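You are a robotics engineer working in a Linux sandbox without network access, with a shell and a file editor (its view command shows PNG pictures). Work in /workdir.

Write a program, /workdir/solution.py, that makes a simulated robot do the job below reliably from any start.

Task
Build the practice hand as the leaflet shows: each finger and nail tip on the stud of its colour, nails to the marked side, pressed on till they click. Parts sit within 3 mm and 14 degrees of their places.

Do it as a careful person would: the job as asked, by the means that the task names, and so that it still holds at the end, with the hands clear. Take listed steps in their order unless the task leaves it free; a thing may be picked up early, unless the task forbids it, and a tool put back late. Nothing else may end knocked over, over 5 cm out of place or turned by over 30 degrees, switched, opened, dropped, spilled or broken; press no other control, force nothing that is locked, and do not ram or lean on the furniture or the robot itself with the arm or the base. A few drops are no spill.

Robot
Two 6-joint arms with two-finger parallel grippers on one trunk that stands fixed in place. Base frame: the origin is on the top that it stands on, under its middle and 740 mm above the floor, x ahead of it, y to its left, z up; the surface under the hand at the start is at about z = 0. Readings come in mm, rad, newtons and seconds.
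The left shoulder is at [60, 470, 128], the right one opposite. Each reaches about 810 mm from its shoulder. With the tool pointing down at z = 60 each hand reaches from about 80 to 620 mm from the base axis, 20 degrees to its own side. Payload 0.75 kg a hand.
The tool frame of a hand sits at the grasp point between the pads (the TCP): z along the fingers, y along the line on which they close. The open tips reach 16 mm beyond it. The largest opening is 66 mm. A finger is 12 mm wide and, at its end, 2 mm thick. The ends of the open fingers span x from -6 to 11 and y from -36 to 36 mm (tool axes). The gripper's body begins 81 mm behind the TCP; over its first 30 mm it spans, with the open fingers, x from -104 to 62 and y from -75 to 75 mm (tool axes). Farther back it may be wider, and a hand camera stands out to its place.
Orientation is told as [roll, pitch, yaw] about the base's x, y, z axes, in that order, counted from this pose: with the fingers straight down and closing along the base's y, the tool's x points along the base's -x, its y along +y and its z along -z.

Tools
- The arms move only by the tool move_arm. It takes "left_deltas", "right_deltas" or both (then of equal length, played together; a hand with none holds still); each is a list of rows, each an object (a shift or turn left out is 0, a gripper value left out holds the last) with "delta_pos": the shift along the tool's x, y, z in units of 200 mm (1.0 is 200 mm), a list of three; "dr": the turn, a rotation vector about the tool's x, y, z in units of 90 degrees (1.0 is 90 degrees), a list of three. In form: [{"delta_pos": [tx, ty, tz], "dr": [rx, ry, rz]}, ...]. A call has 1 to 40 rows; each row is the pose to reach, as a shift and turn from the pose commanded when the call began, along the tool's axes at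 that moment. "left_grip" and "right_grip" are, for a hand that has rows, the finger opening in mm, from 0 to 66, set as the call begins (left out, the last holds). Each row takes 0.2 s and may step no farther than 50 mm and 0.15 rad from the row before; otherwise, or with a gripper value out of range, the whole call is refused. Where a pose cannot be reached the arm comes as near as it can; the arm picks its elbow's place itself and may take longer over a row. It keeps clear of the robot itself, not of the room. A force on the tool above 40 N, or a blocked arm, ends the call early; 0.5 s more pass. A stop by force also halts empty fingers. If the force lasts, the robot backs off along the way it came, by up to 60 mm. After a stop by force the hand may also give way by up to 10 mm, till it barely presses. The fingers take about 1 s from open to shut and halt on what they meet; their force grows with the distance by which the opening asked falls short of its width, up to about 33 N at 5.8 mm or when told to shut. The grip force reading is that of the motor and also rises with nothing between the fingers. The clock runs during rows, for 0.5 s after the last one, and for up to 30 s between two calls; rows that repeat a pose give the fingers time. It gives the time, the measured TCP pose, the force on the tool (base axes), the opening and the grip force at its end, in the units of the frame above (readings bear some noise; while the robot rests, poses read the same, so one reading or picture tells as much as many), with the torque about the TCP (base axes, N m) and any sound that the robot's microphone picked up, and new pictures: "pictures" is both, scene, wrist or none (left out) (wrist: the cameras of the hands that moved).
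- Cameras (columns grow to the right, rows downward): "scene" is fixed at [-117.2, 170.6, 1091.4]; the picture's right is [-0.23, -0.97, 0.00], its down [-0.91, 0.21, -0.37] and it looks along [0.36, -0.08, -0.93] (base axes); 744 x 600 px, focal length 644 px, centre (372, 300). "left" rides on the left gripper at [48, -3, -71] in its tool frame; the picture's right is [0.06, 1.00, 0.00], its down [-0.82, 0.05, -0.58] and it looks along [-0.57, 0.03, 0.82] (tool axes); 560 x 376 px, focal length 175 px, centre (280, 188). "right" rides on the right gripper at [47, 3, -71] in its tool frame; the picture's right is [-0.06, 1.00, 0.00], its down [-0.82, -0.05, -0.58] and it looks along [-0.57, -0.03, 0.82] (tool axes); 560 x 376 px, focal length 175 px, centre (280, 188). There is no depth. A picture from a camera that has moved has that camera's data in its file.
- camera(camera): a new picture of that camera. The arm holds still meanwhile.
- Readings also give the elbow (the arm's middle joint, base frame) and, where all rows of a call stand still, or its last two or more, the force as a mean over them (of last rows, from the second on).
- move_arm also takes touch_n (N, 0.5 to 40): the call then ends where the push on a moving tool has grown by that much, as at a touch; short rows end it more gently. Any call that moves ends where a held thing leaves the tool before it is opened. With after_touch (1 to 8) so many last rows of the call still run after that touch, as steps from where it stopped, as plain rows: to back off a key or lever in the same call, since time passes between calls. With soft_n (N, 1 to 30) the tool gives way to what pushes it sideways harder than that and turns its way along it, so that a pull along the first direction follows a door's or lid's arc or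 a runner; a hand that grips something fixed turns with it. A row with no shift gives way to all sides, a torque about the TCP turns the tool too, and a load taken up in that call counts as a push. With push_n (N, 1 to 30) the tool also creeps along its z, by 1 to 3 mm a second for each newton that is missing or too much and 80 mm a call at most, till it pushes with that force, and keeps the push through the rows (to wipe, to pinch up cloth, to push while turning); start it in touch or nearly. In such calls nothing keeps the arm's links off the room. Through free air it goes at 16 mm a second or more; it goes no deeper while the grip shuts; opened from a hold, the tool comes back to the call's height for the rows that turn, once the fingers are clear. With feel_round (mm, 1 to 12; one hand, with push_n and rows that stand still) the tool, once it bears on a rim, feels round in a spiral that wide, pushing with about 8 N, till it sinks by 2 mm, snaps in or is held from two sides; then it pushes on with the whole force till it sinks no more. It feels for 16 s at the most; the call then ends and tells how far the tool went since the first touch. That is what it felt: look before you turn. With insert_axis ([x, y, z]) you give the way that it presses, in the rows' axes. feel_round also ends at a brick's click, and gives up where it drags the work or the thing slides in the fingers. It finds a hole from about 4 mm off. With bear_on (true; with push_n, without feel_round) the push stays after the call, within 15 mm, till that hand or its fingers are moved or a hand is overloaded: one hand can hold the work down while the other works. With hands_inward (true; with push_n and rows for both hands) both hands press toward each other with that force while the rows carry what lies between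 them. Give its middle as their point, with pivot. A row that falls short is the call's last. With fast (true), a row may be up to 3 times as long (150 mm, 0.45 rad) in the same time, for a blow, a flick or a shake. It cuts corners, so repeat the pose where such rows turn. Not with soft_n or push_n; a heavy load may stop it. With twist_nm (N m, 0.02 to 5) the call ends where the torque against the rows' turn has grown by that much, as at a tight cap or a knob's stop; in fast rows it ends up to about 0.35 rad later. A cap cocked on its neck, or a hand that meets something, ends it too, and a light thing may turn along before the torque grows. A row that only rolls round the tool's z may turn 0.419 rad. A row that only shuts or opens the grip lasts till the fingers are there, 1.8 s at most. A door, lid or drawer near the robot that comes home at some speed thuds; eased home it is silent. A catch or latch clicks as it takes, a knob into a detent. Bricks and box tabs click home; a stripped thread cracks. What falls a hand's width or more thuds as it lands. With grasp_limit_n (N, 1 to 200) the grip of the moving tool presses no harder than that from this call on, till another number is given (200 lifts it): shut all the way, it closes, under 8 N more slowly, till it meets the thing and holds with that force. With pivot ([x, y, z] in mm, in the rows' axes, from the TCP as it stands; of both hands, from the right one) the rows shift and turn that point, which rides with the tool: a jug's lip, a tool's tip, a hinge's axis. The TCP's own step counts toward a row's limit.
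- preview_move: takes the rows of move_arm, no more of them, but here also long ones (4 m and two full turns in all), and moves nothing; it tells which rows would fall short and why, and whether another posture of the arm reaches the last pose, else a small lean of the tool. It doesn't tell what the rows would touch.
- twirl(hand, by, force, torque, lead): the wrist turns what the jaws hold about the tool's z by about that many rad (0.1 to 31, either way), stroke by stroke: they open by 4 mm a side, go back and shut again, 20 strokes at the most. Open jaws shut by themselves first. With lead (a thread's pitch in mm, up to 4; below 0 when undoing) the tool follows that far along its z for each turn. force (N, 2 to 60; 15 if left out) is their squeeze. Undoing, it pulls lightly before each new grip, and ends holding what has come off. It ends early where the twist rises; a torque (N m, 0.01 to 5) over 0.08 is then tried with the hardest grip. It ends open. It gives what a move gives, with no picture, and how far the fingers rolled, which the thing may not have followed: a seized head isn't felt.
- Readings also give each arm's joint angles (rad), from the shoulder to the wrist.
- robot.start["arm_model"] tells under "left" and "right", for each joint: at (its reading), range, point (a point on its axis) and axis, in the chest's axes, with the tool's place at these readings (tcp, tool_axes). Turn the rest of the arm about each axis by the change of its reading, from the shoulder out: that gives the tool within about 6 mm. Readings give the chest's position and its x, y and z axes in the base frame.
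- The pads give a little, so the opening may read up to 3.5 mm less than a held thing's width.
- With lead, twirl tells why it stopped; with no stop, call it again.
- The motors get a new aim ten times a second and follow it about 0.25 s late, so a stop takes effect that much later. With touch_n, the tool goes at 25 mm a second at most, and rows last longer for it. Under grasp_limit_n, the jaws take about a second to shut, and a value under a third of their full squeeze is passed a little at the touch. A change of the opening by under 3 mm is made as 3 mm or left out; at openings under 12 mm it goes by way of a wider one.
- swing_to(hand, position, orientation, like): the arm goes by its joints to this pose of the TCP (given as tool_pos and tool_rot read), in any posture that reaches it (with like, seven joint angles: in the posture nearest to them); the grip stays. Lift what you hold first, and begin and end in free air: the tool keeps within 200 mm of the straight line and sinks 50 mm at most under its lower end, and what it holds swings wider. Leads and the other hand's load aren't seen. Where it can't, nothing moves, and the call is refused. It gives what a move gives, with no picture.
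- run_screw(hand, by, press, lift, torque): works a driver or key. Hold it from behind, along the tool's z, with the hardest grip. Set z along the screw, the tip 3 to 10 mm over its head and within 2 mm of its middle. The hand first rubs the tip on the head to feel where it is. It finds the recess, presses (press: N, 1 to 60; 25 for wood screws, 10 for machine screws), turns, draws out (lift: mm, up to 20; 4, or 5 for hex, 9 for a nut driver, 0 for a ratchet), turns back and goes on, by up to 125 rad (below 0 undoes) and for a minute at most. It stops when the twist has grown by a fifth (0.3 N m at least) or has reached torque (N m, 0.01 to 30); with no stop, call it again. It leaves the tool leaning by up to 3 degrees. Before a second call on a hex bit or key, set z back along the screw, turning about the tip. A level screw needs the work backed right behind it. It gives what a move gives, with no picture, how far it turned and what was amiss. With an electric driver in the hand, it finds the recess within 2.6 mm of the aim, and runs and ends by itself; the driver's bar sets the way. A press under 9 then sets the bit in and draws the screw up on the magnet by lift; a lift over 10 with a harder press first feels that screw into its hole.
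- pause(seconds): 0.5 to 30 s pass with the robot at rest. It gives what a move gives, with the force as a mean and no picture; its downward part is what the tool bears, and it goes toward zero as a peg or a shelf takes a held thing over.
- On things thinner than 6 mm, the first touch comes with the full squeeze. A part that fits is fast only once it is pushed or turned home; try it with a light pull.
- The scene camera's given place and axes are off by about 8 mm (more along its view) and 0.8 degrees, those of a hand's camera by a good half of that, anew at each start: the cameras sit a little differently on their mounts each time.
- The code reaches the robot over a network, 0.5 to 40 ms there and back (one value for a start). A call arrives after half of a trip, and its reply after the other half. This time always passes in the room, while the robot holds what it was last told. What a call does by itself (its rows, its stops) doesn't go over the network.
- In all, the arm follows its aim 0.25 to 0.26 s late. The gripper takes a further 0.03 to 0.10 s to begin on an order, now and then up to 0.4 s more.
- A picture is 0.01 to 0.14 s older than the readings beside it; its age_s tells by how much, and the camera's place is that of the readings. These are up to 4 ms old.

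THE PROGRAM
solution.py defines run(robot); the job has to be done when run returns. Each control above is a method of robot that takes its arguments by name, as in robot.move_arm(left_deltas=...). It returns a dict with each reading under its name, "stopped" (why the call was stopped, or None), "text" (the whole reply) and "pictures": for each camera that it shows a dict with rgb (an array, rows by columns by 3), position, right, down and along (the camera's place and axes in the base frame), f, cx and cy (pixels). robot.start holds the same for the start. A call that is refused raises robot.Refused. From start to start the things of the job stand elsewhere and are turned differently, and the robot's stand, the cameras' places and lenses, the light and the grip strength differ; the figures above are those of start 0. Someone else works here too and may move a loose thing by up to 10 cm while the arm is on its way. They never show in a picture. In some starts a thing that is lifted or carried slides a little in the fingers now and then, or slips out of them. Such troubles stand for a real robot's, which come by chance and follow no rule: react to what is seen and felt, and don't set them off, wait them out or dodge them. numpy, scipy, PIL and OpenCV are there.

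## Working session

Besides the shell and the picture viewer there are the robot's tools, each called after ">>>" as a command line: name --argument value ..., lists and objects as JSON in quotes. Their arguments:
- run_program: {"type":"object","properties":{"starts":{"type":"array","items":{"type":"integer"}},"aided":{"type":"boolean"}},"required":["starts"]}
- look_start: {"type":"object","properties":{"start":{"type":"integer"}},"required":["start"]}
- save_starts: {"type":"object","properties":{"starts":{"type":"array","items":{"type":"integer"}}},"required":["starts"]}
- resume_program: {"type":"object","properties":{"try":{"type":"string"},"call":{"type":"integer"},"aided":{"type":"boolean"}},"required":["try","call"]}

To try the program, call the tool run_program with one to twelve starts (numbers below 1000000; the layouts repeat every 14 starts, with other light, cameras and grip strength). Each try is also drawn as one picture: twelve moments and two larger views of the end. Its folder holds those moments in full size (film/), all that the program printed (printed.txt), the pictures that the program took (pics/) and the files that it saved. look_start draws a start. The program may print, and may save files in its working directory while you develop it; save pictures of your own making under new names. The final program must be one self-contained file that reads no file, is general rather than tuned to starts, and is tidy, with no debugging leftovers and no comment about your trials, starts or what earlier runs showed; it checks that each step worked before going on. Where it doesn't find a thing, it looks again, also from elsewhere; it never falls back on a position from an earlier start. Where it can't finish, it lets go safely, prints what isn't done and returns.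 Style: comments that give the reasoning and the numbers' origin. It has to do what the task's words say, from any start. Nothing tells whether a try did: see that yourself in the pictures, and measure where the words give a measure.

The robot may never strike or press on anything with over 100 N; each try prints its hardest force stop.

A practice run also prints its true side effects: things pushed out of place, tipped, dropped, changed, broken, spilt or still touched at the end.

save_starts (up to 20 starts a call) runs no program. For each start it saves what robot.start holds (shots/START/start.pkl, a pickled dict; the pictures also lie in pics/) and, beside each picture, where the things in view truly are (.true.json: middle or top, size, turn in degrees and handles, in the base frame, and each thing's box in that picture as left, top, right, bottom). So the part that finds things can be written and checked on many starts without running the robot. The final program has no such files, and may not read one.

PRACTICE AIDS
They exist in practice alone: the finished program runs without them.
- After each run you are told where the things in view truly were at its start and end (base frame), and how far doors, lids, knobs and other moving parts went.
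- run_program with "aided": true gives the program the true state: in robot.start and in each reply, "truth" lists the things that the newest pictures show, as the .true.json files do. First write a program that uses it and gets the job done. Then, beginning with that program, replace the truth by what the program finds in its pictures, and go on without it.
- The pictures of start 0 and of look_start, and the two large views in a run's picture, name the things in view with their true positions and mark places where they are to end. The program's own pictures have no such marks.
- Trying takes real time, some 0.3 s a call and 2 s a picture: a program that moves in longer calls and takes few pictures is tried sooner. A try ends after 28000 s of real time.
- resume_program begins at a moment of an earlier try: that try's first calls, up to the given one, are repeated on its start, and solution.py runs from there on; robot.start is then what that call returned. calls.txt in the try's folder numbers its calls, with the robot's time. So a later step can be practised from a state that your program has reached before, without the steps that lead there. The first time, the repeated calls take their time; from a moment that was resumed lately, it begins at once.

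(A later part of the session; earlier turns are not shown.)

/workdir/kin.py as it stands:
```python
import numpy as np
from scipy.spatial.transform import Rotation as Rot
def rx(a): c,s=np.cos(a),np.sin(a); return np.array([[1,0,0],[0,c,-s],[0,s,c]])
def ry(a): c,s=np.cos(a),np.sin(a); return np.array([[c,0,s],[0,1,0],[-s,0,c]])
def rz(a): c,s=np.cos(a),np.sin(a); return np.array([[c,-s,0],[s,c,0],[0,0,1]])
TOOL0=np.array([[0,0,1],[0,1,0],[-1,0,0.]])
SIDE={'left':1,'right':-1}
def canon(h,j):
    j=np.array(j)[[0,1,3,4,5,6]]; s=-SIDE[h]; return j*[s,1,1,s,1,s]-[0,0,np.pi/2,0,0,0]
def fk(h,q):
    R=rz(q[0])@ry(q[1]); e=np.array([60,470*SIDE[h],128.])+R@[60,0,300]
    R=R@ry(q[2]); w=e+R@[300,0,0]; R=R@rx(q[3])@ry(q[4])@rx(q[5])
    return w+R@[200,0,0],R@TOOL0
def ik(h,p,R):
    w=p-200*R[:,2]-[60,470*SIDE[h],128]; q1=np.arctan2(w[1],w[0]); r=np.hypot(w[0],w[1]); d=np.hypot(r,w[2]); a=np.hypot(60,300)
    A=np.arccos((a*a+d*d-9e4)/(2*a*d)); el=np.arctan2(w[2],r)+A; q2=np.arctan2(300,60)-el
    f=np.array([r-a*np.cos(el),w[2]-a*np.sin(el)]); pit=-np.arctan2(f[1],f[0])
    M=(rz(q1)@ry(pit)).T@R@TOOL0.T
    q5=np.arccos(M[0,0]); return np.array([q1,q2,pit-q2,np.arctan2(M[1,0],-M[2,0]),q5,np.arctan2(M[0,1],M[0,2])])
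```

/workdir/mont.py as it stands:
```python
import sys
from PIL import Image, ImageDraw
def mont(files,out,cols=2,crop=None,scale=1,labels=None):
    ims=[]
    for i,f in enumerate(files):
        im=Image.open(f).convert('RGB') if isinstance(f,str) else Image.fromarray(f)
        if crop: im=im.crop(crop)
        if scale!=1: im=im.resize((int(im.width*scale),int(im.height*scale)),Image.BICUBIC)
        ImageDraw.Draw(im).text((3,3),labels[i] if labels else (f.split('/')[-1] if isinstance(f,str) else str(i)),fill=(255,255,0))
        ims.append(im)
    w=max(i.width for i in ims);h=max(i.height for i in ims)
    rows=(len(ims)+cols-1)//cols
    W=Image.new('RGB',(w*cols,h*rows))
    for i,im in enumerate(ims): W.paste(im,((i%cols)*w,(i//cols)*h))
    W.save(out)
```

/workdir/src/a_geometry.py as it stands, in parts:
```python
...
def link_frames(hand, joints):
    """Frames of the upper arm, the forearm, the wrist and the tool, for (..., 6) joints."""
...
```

View /workdir/v/a.png

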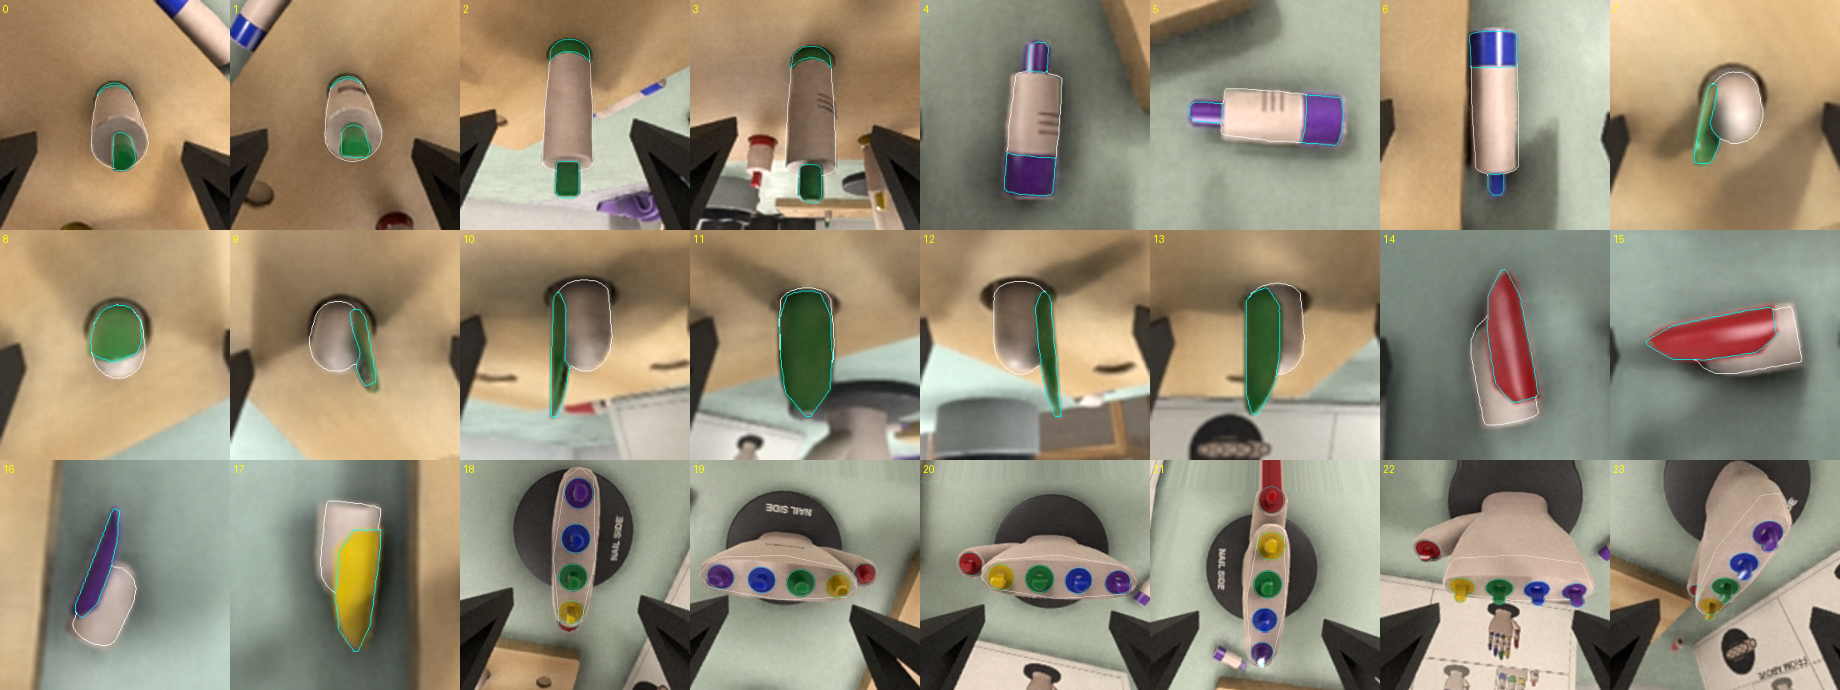

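```bash
cd /workdir; export OMP_NUM_THREADS=1 OPENBLAS_NUM_THREADS=1; cat > t_j.py <<'E'
from dev import *
from kin import canon
for s in (0,1,2):
  for hh in SIDE:
    D=[d for d in pickle.load(open(f'runs/009_start{s}/log.pkl','rb')) if d[0]==hh]
    for k in (0,23):
        E=np.array([1000*(q-canon(h,o[h+'_joint angles'])) for h,q,o in D[k:k+23]])
        up=E[[1,2,17,18,19]].mean(0); dn=E[8:12].mean(0); q=D[k][1]; fr=link_frames(hh,q); out=lambda f:np.hypot(*(f[:2,3]-SHOULDER[hh][:2]))
        print(s,hh[0],'out elbow %3.0f wrist %3.0f'%(out(fr[1]),out(fr[2])),'mid',((up+dn)/2).round().astype(int),'band',(abs(up-dn)/2).round(1),'jit',np.r_[E[[17,18,19]]-up,E[8:12]-dn].std(0).round(1),'creep',(E[22]-E[19]).round().astype(int))
    E=np.array([1000*(q-canon(h,o[h+'_joint angles'])) for h,q,o in D[46:]]); print('   lean20 mid',((E[2]+E[3])/2).round())
E
python3 t_j.py; grep -c . runs/009_start0/printed.txt; python3 -c "
import pickle
S=pickle.load(open('shots/0/start.pkl','rb')); print([k for k in S]); print(S['arm_model']['right'])" | cut -c1-1500
```

```text
0 l out elbow 169 wrist 466 mid [  0 -22  -9  -1   2  -1] band [ 5.2 14.   9.2  3.6  2.8  5.6] jit [1.8 2.3 2.6 2.3 2.7 2.6] creep [-2 -2  4  0 -1  0]
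0 l out elbow  28 wrist 261 mid [ -1 -10  -9   2   0  -1] band [5.3 8.3 8.4 3.5 2.4 5.6] jit [2.3 2.4 2.1 2.4 1.9 2.4] creep [ 0 -2  3 -2  1 -2]
   lean20 mid [  1. -17. -10.   3.  -2.   1.]
0 r out elbow 169 wrist 466 mid [  0 -20 -12   0   0   1] band [ 4.2 14.  10.6  2.8  3.4  3.6] jit [1.  2.7 3.2 1.8 3.7 1.1] creep [-2 -2  2  0  0  0]
0 r out elbow  28 wrist 261 mid [  0 -10  -9   1   0   1] band [ 4.6  9.2 12.1  2.9  3.5  5.7] jit [1.7 2.2 2.  1.6 2.9 2.2] creep [-1 -2  4 -2  0 -2]
   lean20 mid [ -5. -18. -12.  -2.  -0.  -5.]
1 l out elbow 169 wrist 466 mid [  0 -25  -3   0  -4   0] band [ 4.7 15.7 13.8  2.8  6.6  2.8] jit [1.8 1.6 2.8 2.2 3.6 2. ] creep [-2 -2  4  0  0  0]
1 l out elbow  28 wrist 261 mid [  1 -11 -10  -1   1   1] band [4.9 8.4 7.6 3.5 1.6 5.2] jit [2.3 1.8 1.7 2.2 2.5 3.5] creep [-4  0  3  0  0  0]
   lean20 mid [  1. -14. -12.   1.  -3.  -1.]
1 r out elbow 169 wrist 466 mid [ -2 -18 -13   2   1   0] band [ 3.4 14.4 12.8  4.3  5.6  7.6] jit [1.  1.9 3.2 2.  1.4 1.1] creep [ 0 -2  4  0  0 -2]
1 r out elbow  28 wrist 261 mid [ -1 -13  -6   2  -1   0] band [5.8 8.4 9.2 2.2 2.7 7.7] jit [1.7 1.9 1.7 2.  2.4 2.3] creep [-3 -2  4  0  0 -3]
   lean20 mid [ -3. -17. -19.  -2.   5.  -3.]
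2 l out elbow 169 wrist 466 mid [  0 -23  -3   0  -4  -1] band [ 4.5 13.3  8.1  4.1  2.7  2.9] jit [1.2 2.8 4.6 1.6 2.9 2.4] creep [-1 -2  4  0  0  0]
2 l out elbow  28 wrist 261 mid [  1 -10  -9   0   1   0] band [4.9 5.2 6.5 2.8 1.  2.6] jit [3.3 2.4 1.6 1.9 2.3 5. ] creep [ 0 -2  3  0 -2  0]
   lean20 mid [  3. -18. -14.   2.   4.   4.]
2 r out elbow 169 wrist 466 mid [ -1 -20 -10   1   0   1] band [ 6.8 15.  13.7  2.8  5.3  3.9] jit [1.1 1.5 3.1 1.8 3.2 1.8] creep [-2  0  4  0 -2 -2]
2 r out elbow  28 wrist 261 mid [  2 -12  -9  -1   1   4] band [4.5 7.2 9.8 3.3 2.4 4.9] jit [2.8 1.8 1.9 2.6 1.8 2.2] creep [-2 -2  6 -2  0  0]
   lean20 mid [ -2. -18.  -8.  -4.  -4.   0.]
0
['stopped', 'text', 'time', 'left_tool_pos', 'left_tool_rot', 'left_force', 'left_moment', 'left_grip_width', 'left_gripper_force', 'left_joint angles', 'left_elbow', 'right_tool_pos', 'right_tool_rot', 'right_force', 'right_moment', 'right_grip_width', 'right_gripper_force', 'right_joint angles', 'right_elbow', 'chest position', 'chest axes', 'pictures', 'arm_model']
{'at': [0.45152, -0.23806, 0.0, 1.45037, 0.0007, 1.94726, 0.45012], 'range': [[-3.05433, 3.05433], [-1.81514, 1.22173], [0.0, 0.0], [0.03491, 3.10669], [-3.05433, 3.05433], [-1.8326, 2.19911], [-3.05433, 3.05433]], 'point': [[60.0, -470.0, -48.0], [60.0, -470.0, 0.0], [60.0, -470.0, 0.0], [48.4, -475.6, 305.6], [217.0, -393.9, 375.8], [301.2, -353.0, 410.9], [299.5, -353.8, 306.1]], 'axis': [[0.0, 0.0, 1.0], [-0.4363, 0.8998, 0.0], [0.0, 0.0, 0.0], [-0.4363, 0.8998, 0.0], [0.8426, 0.4086, 0.3508], [-0.4365, 0.8997, 0.0006], [-0.0164, -0.0073, -0.9998]], 'slides': [False, False, False, False, False, False, False], 'tcp': [298.0, -354.5, 211.2], 'tool_axes': [[-0.9999, -0.0007, 0.0157], [-0.0008, 1.0, -0.0073], [-0.0157, -0.0073, -0.9999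]]}
```

```bash
cd /workdir; ls; ls src exp; wc -l src/*.py dev.py
```

```text
cache_cal0.pkl
cache_cal1.pkl
cache_cal2.pkl
cache_cal3.pkl
cache_cal4.pkl
cache_cal5.pkl
cache_cal6.pkl
cache_cal7.pkl
cal0.py
cal1.pkl
cal1.py
cal2.py
cal3.py
cal_s0.py
calx.txt
dev.py
exp
kin.py
layouts.pkl
mklay.py
mont.py
pics
runs
shots
show.py
solution.py
src
start0
t_apex.py
t_cal.py
t_geo.py
t_geo2.py
t_j.py
t_reach.py
v
xlib.py
zoom.py
exp:
base.py
cal.py
e2.py
e3.py
e4.py
e5.py
e6.py
e6h.py
e7.py
e8.py

src:
a_geometry.py
b_view.py
c_shapes.py
  142 src/a_geometry.py
  271 src/b_view.py
  196 src/c_shapes.py
   24 dev.py
  633 total
```

```bash
cd /workdir; cat src/a_geometry.py src/b_view.py
```

```text
"""Builds the practice hand: five fingers onto the stand, then a nail tip onto each finger.

Units are mm, rad and N; a pose is a 4x4 matrix in the base frame.
"""
import itertools

import cv2
import numpy as np
from scipy.optimize import least_squares
from scipy.spatial.transform import Rotation

# --------------------------------------------------------------------------------------
# Poses and the arm's kinematics
# --------------------------------------------------------------------------------------

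X, Y, UP = np.eye(3)
DEG = np.pi / 180
SIDE = {"left": 1, "right": -1}
POINTING_DOWN = np.diag([-1.0, 1.0, -1.0])  # the tool's axes at orientation [0, 0, 0]

# Link lengths and joint ranges as robot.start["arm_model"] gives them. Here the joints
# of both arms are counted the same way round, and the elbow from its right angle.
SHOULDER = {hand: np.array([60.0, 470.0 * side, 128.0]) for hand, side in SIDE.items()}
UPPER_ARM, FOREARM, HAND_LENGTH = np.array([60.0, 0.0, 300.0]), 300.0, 200.0
JOINT_LOW = np.array([-3.05, -1.81, -1.53, -3.05, -1.83, -3.05])
JOINT_HIGH = np.array([3.05, 1.22, 1.53, 3.05, 2.19, 3.05])


def unit(v):
    return v / max(np.linalg.norm(v), 1e-9)


def wrap(angle):
    return (angle + np.pi) % (2 * np.pi) - np.pi


def heading(angle):
    return np.array([np.cos(angle), np.sin(angle), 0.0])


def bearing(v):
    return np.arctan2(v[1], v[0])


def turn(vector):
    """Rotation matrix of a rotation vector."""
    return cv2.Rodrigues(np.asarray(vector, float))[0]


def turn_vector(matrix):
    return Rotation.from_matrix(matrix[:3, :3]).as_rotvec()


def pose(position=(0, 0, 0), rotation=np.eye(3)):
    matrix = np.eye(4)
    matrix[:3, :3], matrix[:3, 3] = rotation, position
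    return matrix


def inverse(matrix):
    return pose(-matrix[:3, :3].T @ matrix[:3, 3], matrix[:3, :3].T)


def place(matrix, points):
    """Points given in the frame of a pose (or of a stack of poses), in the outer frame."""
    points = np.asarray(points, float)
    origin = matrix[..., :3, 3]
    return points @ np.swapaxes(matrix[..., :3, :3], -1, -2) + (
        origin[..., None, :] if points.ndim > 1 else origin)


def shifted(matrix, shift):
    return pose(matrix[:3, 3] + shift, matrix[:3, :3])


def flat_pose(x, y, yaw, z=0.0):
    return pose((x, y, z), turn(yaw * UP))


def blend(start, end, share):
    """The pose that lies a share of the way along the straight line between two poses."""
    spin = turn_vector(end[:3, :3] @ start[:3, :3].T)
    return pose(start[:3, 3] + share * (end - start)[:3, 3], turn(share * spin) @ start[:3, :3])


def tool_axes(yaw, lean=0.0, roll=0.0):
    """Tool pointing down, its camera behind it as seen along yaw; lean > 0 lowers the camera."""
    return turn(yaw * UP) @ POINTING_DOWN @ turn(-lean * Y) @ turn(roll * X)


def _joint(axis, angles, offset):
    i, j = (axis + 1) % 3, (axis + 2) % 3
    frames = np.zeros(np.shape(angles) + (4, 4))
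    frames[..., axis, axis] = frames[..., 3, 3] = 1
    frames[..., i, i] = frames[..., j, j] = np.cos(angles)
    frames[..., j, i], frames[..., i, j] = np.sin(angles), -np.sin(angles)
    frames[..., :3, 3] = offset
    return frames


FLANGE_TO_TOOL = pose((HAND_LENGTH, 0, 0), [[0, 0, 1], [0, 1, 0], [-1, 0, 0]])


def link_frames(hand, joints):
    """Frames of the upper arm, the forearm, the wrist and the tool, for (..., 6) joints."""
    q = np.moveaxis(np.asarray(joints, float), -1, 0)
    upper = _joint(2, q[0], SHOULDER[hand]) @ _joint(1, q[1], 0)
    fore = upper @ _joint(1, q[2], UPPER_ARM) @ _joint(0, q[3], 0)
    wrist = fore @ _joint(1, q[4], FOREARM * X)
    return upper, fore, wrist, wrist @ _joint(0, q[5], 0) @ FLANGE_TO_TOOL


def solve_joints(hand, tool):
    """Joints (elbow up, wrist bent down) for (..., 4, 4) tool poses; NaN out of reach."""
    wrist = tool[..., :3, 3] - HAND_LENGTH * tool[..., :3, 2] - SHOULDER[hand]
    swing = np.arctan2(wrist[..., 1], wrist[..., 0])
    out, high = np.hypot(wrist[..., 0], wrist[..., 1]), wrist[..., 2]
    span, upper = np.hypot(out, high), np.linalg.norm(UPPER_ARM)
    cosine = (upper ** 2 + span ** 2 - FOREARM ** 2) / (2 * upper * span)
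    rise = np.arctan2(high, out) + np.arccos(np.where(abs(cosine) <= 1, cosine, np.nan))
    shoulder = np.arctan2(UPPER_ARM[2], UPPER_ARM[0]) - rise
    pitch = -np.arctan2(high - upper * np.sin(rise), out - upper * np.cos(rise))
    fore = _joint(2, swing, 0) @ _joint(1, pitch, 0)
    rest = np.swapaxes(fore, -1, -2) @ tool @ inverse(FLANGE_TO_TOOL)
    return np.stack([swing, shoulder, pitch - shoulder,
                     np.arctan2(rest[..., 1, 0], -rest[..., 2, 0]),
                     np.arccos(np.clip(rest[..., 0, 0], -1, 1)),
                     np.arctan2(rest[..., 0, 1], rest[..., 0, 2])], -1)


def read_tool(reply, hand):
    """The tool's pose as the motors tell it."""
    spin = Rotation.from_euler("xyz", reply[hand + "_tool_rot"]).as_matrix()
    return pose(reply[hand + "_tool_pos"], spin @ POINTING_DOWN)


def read_camera(picture):
    """A hand camera's pose (x right, y down, z along the view) as the motors tell it."""
    axes = np.stack([picture["right"], picture["down"], picture["along"]], 1)
    return pose(picture["position"], Rotation.from_matrix(axes).as_matrix())


# --------------------------------------------------------------------------------------
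# Pictures, and the calibration of the arms from them
# --------------------------------------------------------------------------------------

class Calibration:
    """How one arm truly stands when its motors read given angles.

    The error is described by 17 numbers: a zero offset for each joint, a shift and a tilt
    of the arm's base, and a shift and a turn of the camera on its mount.
    """

    # Likely size of each number: the readings are "2 to 6 degrees and some millimetres"
    # off, a hand camera sits about 4 mm and 0.5 degrees off its given place.
    SPREAD = np.r_[np.array([2, 2, 2, 5, 5, 5]) * DEG, 12, 12, 8, 0.7 * DEG, 0.7 * DEG,
                   3, 3, 3, [0.4 * DEG] * 3]

    def __init__(self, hand, given_mount):
        self.hand, self.given_mount = hand, given_mount
        self.table_chroma = np.zeros(2)
        self.set(np.zeros(17))

    def set(self, scaled):
        self.scaled = np.array(scaled)
        numbers = self.scaled * self.SPREAD
        foot = SHOULDER[self.hand] * [1, 1, 0]
        self.offsets = numbers[:6]
        self.base = pose(foot + numbers[6:9], turn([*numbers[9:11], 0])) @ pose(-foot)
        self.mount = shifted(self.given_mount @ pose(rotation=turn(numbers[14:])), numbers[11:14])

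    def frames(self, joints):
        return [self.base @ frame for frame in link_frames(self.hand, joints + self.offsets)]

    def tool(self, joints):
        return self.base @ link_frames(self.hand, joints + self.offsets)[3]

    def joints(self, tool):
        return wrap(solve_joints(self.hand, inverse(self.base) @ tool) - self.offsets)


def log_chroma(rgb, blur):
    """log(R/G) and log(B/G), which shade and exposure leave nearly alone, and brightness."""
    smooth = cv2.GaussianBlur(rgb.astype(np.float32), (0, 0), blur) + 3
    return np.log(smooth[..., ::2] / smooth[..., 1:2]), smooth.max(2)


def sample(image, pixels):
    """An image's values at (n, 2) or (n, m, 2) pixel positions; (0, 0) is its corner."""
    grid = np.asarray(pixels, np.float32).reshape(len(pixels), -1, 2) - 0.5
    values = cv2.remap(image, grid[..., 0], grid[..., 1], cv2.INTER_LINEAR,
                       borderMode=cv2.BORDER_REPLICATE)
    return values.reshape(np.shape(pixels)[:-1] + image.shape[2:])


class View:
    """One picture of a hand camera, with the arm's joints and opening at that moment."""

    def __init__(self, calibration, reply):
        picture = reply["pictures"][calibration.hand]
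        self.calibration, self.rgb = calibration, picture["rgb"]
        self.focal, self.centre = picture["f"], np.array([picture["cx"], picture["cy"]])
        self.size = np.array(self.rgb.shape[1::-1])
        self.opening = reply[calibration.hand + "_grip_width"]
        self.joints = solve_joints(calibration.hand,
                                   read_camera(picture) @ inverse(calibration.given_mount))
        self.raw_chroma, self.brightness = log_chroma(self.rgb, 0.6)
        self.update()

    def update(self):
        """Takes over the calibration as it now stands."""
        self.tool = self.calibration.tool(self.joints)
        self.camera = self.tool @ self.calibration.mount
        self.eye = self.camera[:3, 3]
        # Counted from the table's colour, which takes out the camera's colour cast.
        self.chroma = self.raw_chroma - self.calibration.table_chroma.astype(np.float32)
        self.masks = {}

    def project(self, points, camera=None):
        camera = self.camera if camera is None else camera
        local = (points - camera[:3, 3]) @ camera[:3, :3]
        return self.centre + self.focal * local[..., :2] / np.maximum(local[..., 2:], 3.0)

    def local_rays(self, pixels):
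        flat = (np.asarray(pixels, float) - self.centre) / self.focal
        rays = np.concatenate([flat, np.ones_like(flat[..., :1])], -1)
        return rays / np.linalg.norm(rays, axis=-1, keepdims=True)

    def rays(self, pixels):
        return self.local_rays(pixels) @ self.camera[:3, :3].T

    def on_plane(self, pixels, height):
        """Where the rays through these pixels meet the level plane at that height."""
        rays = self.rays(pixels)
        return self.eye + rays * (height - self.eye[2]) / np.minimum(rays[..., 2:], -0.02)


# The boards, measured in the hand cameras' pictures; their frame is on the table.
BOARD_HALF, BOARD_TOP = np.array([120.0, 85.0]), 20.0
BOARD_HOLES = np.array([[-45, -40], [40, -40], [0, 40], [80, 40], [-80, 40]], float)
WOOD = np.array([0.26, -0.19], np.float32)  # chroma, counted from the table's
# The corners of the wide open fingers' ends in the tool's frame, as the cameras see them.
TIP_CORNERS = np.array([[x, y, 16.2] for y in (-33, 33) for x in (8.6, -1.6)])


def table_chroma(views):
    """The table's colour: of the two commonest ones below the hand, the less red one."""
    grid = np.mgrid[2:150:3, 2:558:3][::-1].reshape(2, -1).T
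    values = []
    for view in views:
        x, y, _ = view.on_plane(grid, 0.0).T
        inside = grid[(x > -40) & (x < 330) & (abs(y) < 380)]
        values.append(view.raw_chroma[inside[:, 1], inside[:, 0]][
            view.brightness[inside[:, 1], inside[:, 0]] > 70])
    values = np.concatenate(values)
    # Table and wood are told apart as the pair of colours that lies WOOD apart.
    counts, edges, _ = np.histogram2d(*values.T, bins=120, range=[[-0.6, 0.6]] * 2)
    counts = cv2.GaussianBlur(counts, (0, 0), 2.5)
    paired = counts * np.roll(counts, -np.round(WOOD * 100).astype(int), (0, 1))
    peak = edges[list(np.unravel_index(paired.argmax(), paired.shape))]
    return np.median(values[np.linalg.norm(values - peak, axis=1) < 0.07], 0)


def tip_corners(views):
    """Pixels of TIP_CORNERS. The fingers are what stays dark in all the pictures."""
    bright = np.percentile([view.brightness for view in views], 85, axis=0).astype(np.float32)
    box = np.ones((9, 9), np.uint8)
    low, high = cv2.erode(bright, box), cv2.dilate(bright, box)
    dark = np.where(high - low > 45, (high + low) / 2, 100) - bright
    dark = (cv2.resize(dark, None, fx=4, fy=4, interpolation=cv2.INTER_CUBIC) > 0)
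    dark = cv2.morphologyEx(dark.astype(np.uint8), cv2.MORPH_OPEN, box)
    outlines = cv2.findContours(dark, cv2.RETR_EXTERNAL, cv2.CHAIN_APPROX_NONE)[0]
    points = (np.concatenate([o[:, 0] for o in outlines if len(o) > 1000]) + 0.5) / 4
    expected = views[0].project(TIP_CORNERS, views[0].calibration.given_mount)
    corners = []
    for upper, inward in zip(expected[::2], (1, -1)):
        near = points[np.linalg.norm(points - upper, axis=1) < 28]
        offsets = points - near[np.argmax(near @ [0.4 * inward, -1])]
        across, down = -inward * offsets[:, 0], offsets[:, 1]
        # From the upper corner, one long edge runs outward; the finger's end runs some
        # 15 px down to the lower corner, where the other long edge begins.
        lines = []
        for edge in ((across > 5) & (across < 50) & (abs(down - 0.37 * across) < 9),
                     (down > 2.5) & (down < 11) & (across < 1.5) & (across > -8),
                     (down > 22) & (down < 75) & (abs(across + 9 - 0.38 * down) < 9)):
            fit = cv2.fitLine(points[edge].astype(np.float32), cv2.DIST_HUBER, 0.3, 0.01, 0.01)
            dx, dy, x, y = fit.ravel()
            lines.append([dy, -dx, dy * x - dx * y])
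        corners += [np.linalg.solve(pair[:, :2], pair[:, 2])
                    for pair in (np.array(lines[:2]), np.array(lines[1:]))]
    return np.array(corners)


def board_edges(view):
    """Pixels where wood borders on the table, as {hand: pixels} by the side of the board."""
    woodiness = cv2.GaussianBlur(view.chroma @ (WOOD / (WOOD @ WOOD)), (0, 0), 0.5)
    wood = (woodiness > 0.5) & (view.chroma[..., 1] < -0.08) & (view.brightness > 35)
    wood = cv2.morphologyEx(wood.astype(np.uint8), cv2.MORPH_OPEN, np.ones((3, 3), np.uint8))
    found = {}
    for outline in cv2.findContours(wood, cv2.RETR_EXTERNAL, cv2.CHAIN_APPROX_NONE)[0]:
        points = outline[:, 0] + 0.5
        if cv2.contourArea(outline) < 600:
            continue
        # The floor and the furniture are wooden too, but lie beyond the table's edge.
        x, y, _ = np.median(view.on_plane(points, BOARD_TOP), 0)
        if not (-60 < x < 400 and 40 < abs(y) < 480):
            continue
        along = np.roll(points, -4, 0) - np.roll(points, 4, 0)
        outward = along[:, ::-1] * [-1, 1] / (np.linalg.norm(along, axis=1)[:, None] + 1e-6)
        steps = np.arange(-3, 4.1, 0.5)
        lines = points[:, None] + steps[:, None] * outward[:, None]
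        profile = sample(woodiness, lines)
        inner, outer = profile[:, :2].mean(1), profile[:, -2:].mean(1)
        share = (profile - outer[:, None]) / np.maximum(inner - outer, 0.1)[:, None]
        edge = points + (steps[0] + 0.5 * (share.clip(0, 1).sum(1) - 0.5))[:, None] * outward
        good = ((np.linalg.norm(sample(view.chroma, lines[:, 0]) - WOOD, axis=1) < 0.16)
                & (np.linalg.norm(sample(view.chroma, lines[:, -1]), axis=1) < 0.09)
                & (sample(view.brightness, lines[:, -1]) > 0.75 * sample(view.brightness, lines[:, 0]))
                & (abs(edge - view.size / 2) < view.size / 2 - 6).all(1))
        hand = "left" if y > 0 else "right"
        if good.sum() > max(40, 3 * len(found.get(hand, ()))):
            found[hand] = edge[good][::3]
    return found


def outline_distance(rays, camera, board):
    """Angle by which rays (in the camera's frame) pass outside a board's outline."""
    local = inverse(board) @ camera
    eye, rays = local[:3, 3], rays @ local[:3, :3].T
    normals = []
    for axis, sign in itertools.product((0, 1), (1, -1)):
        beyond = sign * eye[axis] - BOARD_HALF[axis]
        # A side that faces the camera shows its lower edge, one that faces away its upper.
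        normal = np.array([0.0, 0.0, -beyond])
        normal[axis] = sign * (eye[2] - (0.0 if beyond > 0 else BOARD_TOP))
        normals.append(unit(normal))
    return (rays @ np.array(normals).T).max(1)


def calibrate(calibrations, views):
    """Fits the arms' errors and the boards' places to the boards' outlines in all views.

    Returns {hand: the board's pose} for the boards that were found.
    """
    corners = {}
    for hand, calibration in calibrations.items():
        own = [view for view in views if view.calibration is calibration]
        calibration.table_chroma = table_chroma(own)
        corners[hand] = tip_corners(own)
    focal, any_view = views[0].focal, views[0]

    def collect():
        for view in views:
            view.update()
        return [(view, side, pixels) for view in views for side, pixels in board_edges(view).items()]

    def fit(hands, boards, edges, tolerance):
        """One robust fit; tolerance is in pixels. Returns the boards and the cost."""
        edges = [(view, side, view.local_rays(pixels)) for view, side, pixels in edges
                 if view.calibration.hand in hands and side in boards]
        joints = {hand: np.array([view.joints for view, _, _ in edges]) for hand in hands}

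        def residuals(numbers):
            rest, cameras = [numbers[:17 * len(hands)]], {}
            for i, hand in enumerate(hands):
                calibration = calibrations[hand]
                calibration.set(numbers[17 * i:17 * i + 17])
                cameras[hand] = calibration.tool(joints[hand]) @ calibration.mount
                rest.append(2 * (any_view.project(TIP_CORNERS, calibration.mount)
                                 - corners[hand]).ravel())
                # Only this ties the picture's world to the base frame: near the work,
                # the fingertips are within some millimetres of where they are read.
                read = link_frames(hand, joints[hand][:3])[3][:, :2, 3]
                rest.append((calibration.tool(joints[hand][:3])[:, :2, 3] - read).ravel() / 12)
            frames = dict(zip(boards, (flat_pose(*(b * [10, 10, 0.1]))
                                       for b in numbers[17 * len(hands):].reshape(-1, 3))))
            miss = focal * np.concatenate([
                outline_distance(rays, cameras[view.calibration.hand][i], frames[side])
                for i, (view, side, rays) in enumerate(edges)]) / tolerance
            # Cauchy's loss; neighbouring pixels err together, hence the low weight.
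            return np.concatenate([0.7 * np.sign(miss) * np.sqrt(np.log1p(miss ** 2))] + rest)

        start = np.concatenate([calibrations[hand].scaled for hand in hands]
                               + [b / [10, 10, 0.1] for b in boards.values()])
        result = least_squares(residuals, start, max_nfev=25, ftol=1e-4)
        residuals(result.x)
        places = result.x[17 * len(hands):].reshape(-1, 3) * [10, 10, 0.1]
        return dict(zip(boards, places)), result.cost

    boards, edges = {}, collect()
    for hand, calibration in calibrations.items():
        own = [view.on_plane(pixels, BOARD_TOP) for view, side, pixels in edges
               if side == hand and view.calibration is calibration]
        if len(own) < 3:
            return {}
        middle, trials = np.concatenate(own).mean(0), []
        for yaw in (0.0, np.pi / 3, -np.pi / 3):
            calibration.set(np.zeros(17))
            board = {hand: np.r_[middle[:2], yaw]}
            for tolerance in (15, 4):
                board, cost = fit([hand], board, edges, tolerance)
            trials.append((cost, board, calibration.scaled))
        _, board, scaled = min(trials, key=lambda trial: trial[0])
        calibration.set(scaled)
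        boards.update(fit([hand], board, edges, 1.0)[0])
    edges = collect()
    for tolerance in (3.0, 0.6):
        boards, _ = fit(list(calibrations), boards, edges, tolerance)
    for view in views:
        view.update()
    return {hand: flat_pose(*numbers) for hand, numbers in boards.items()}
```

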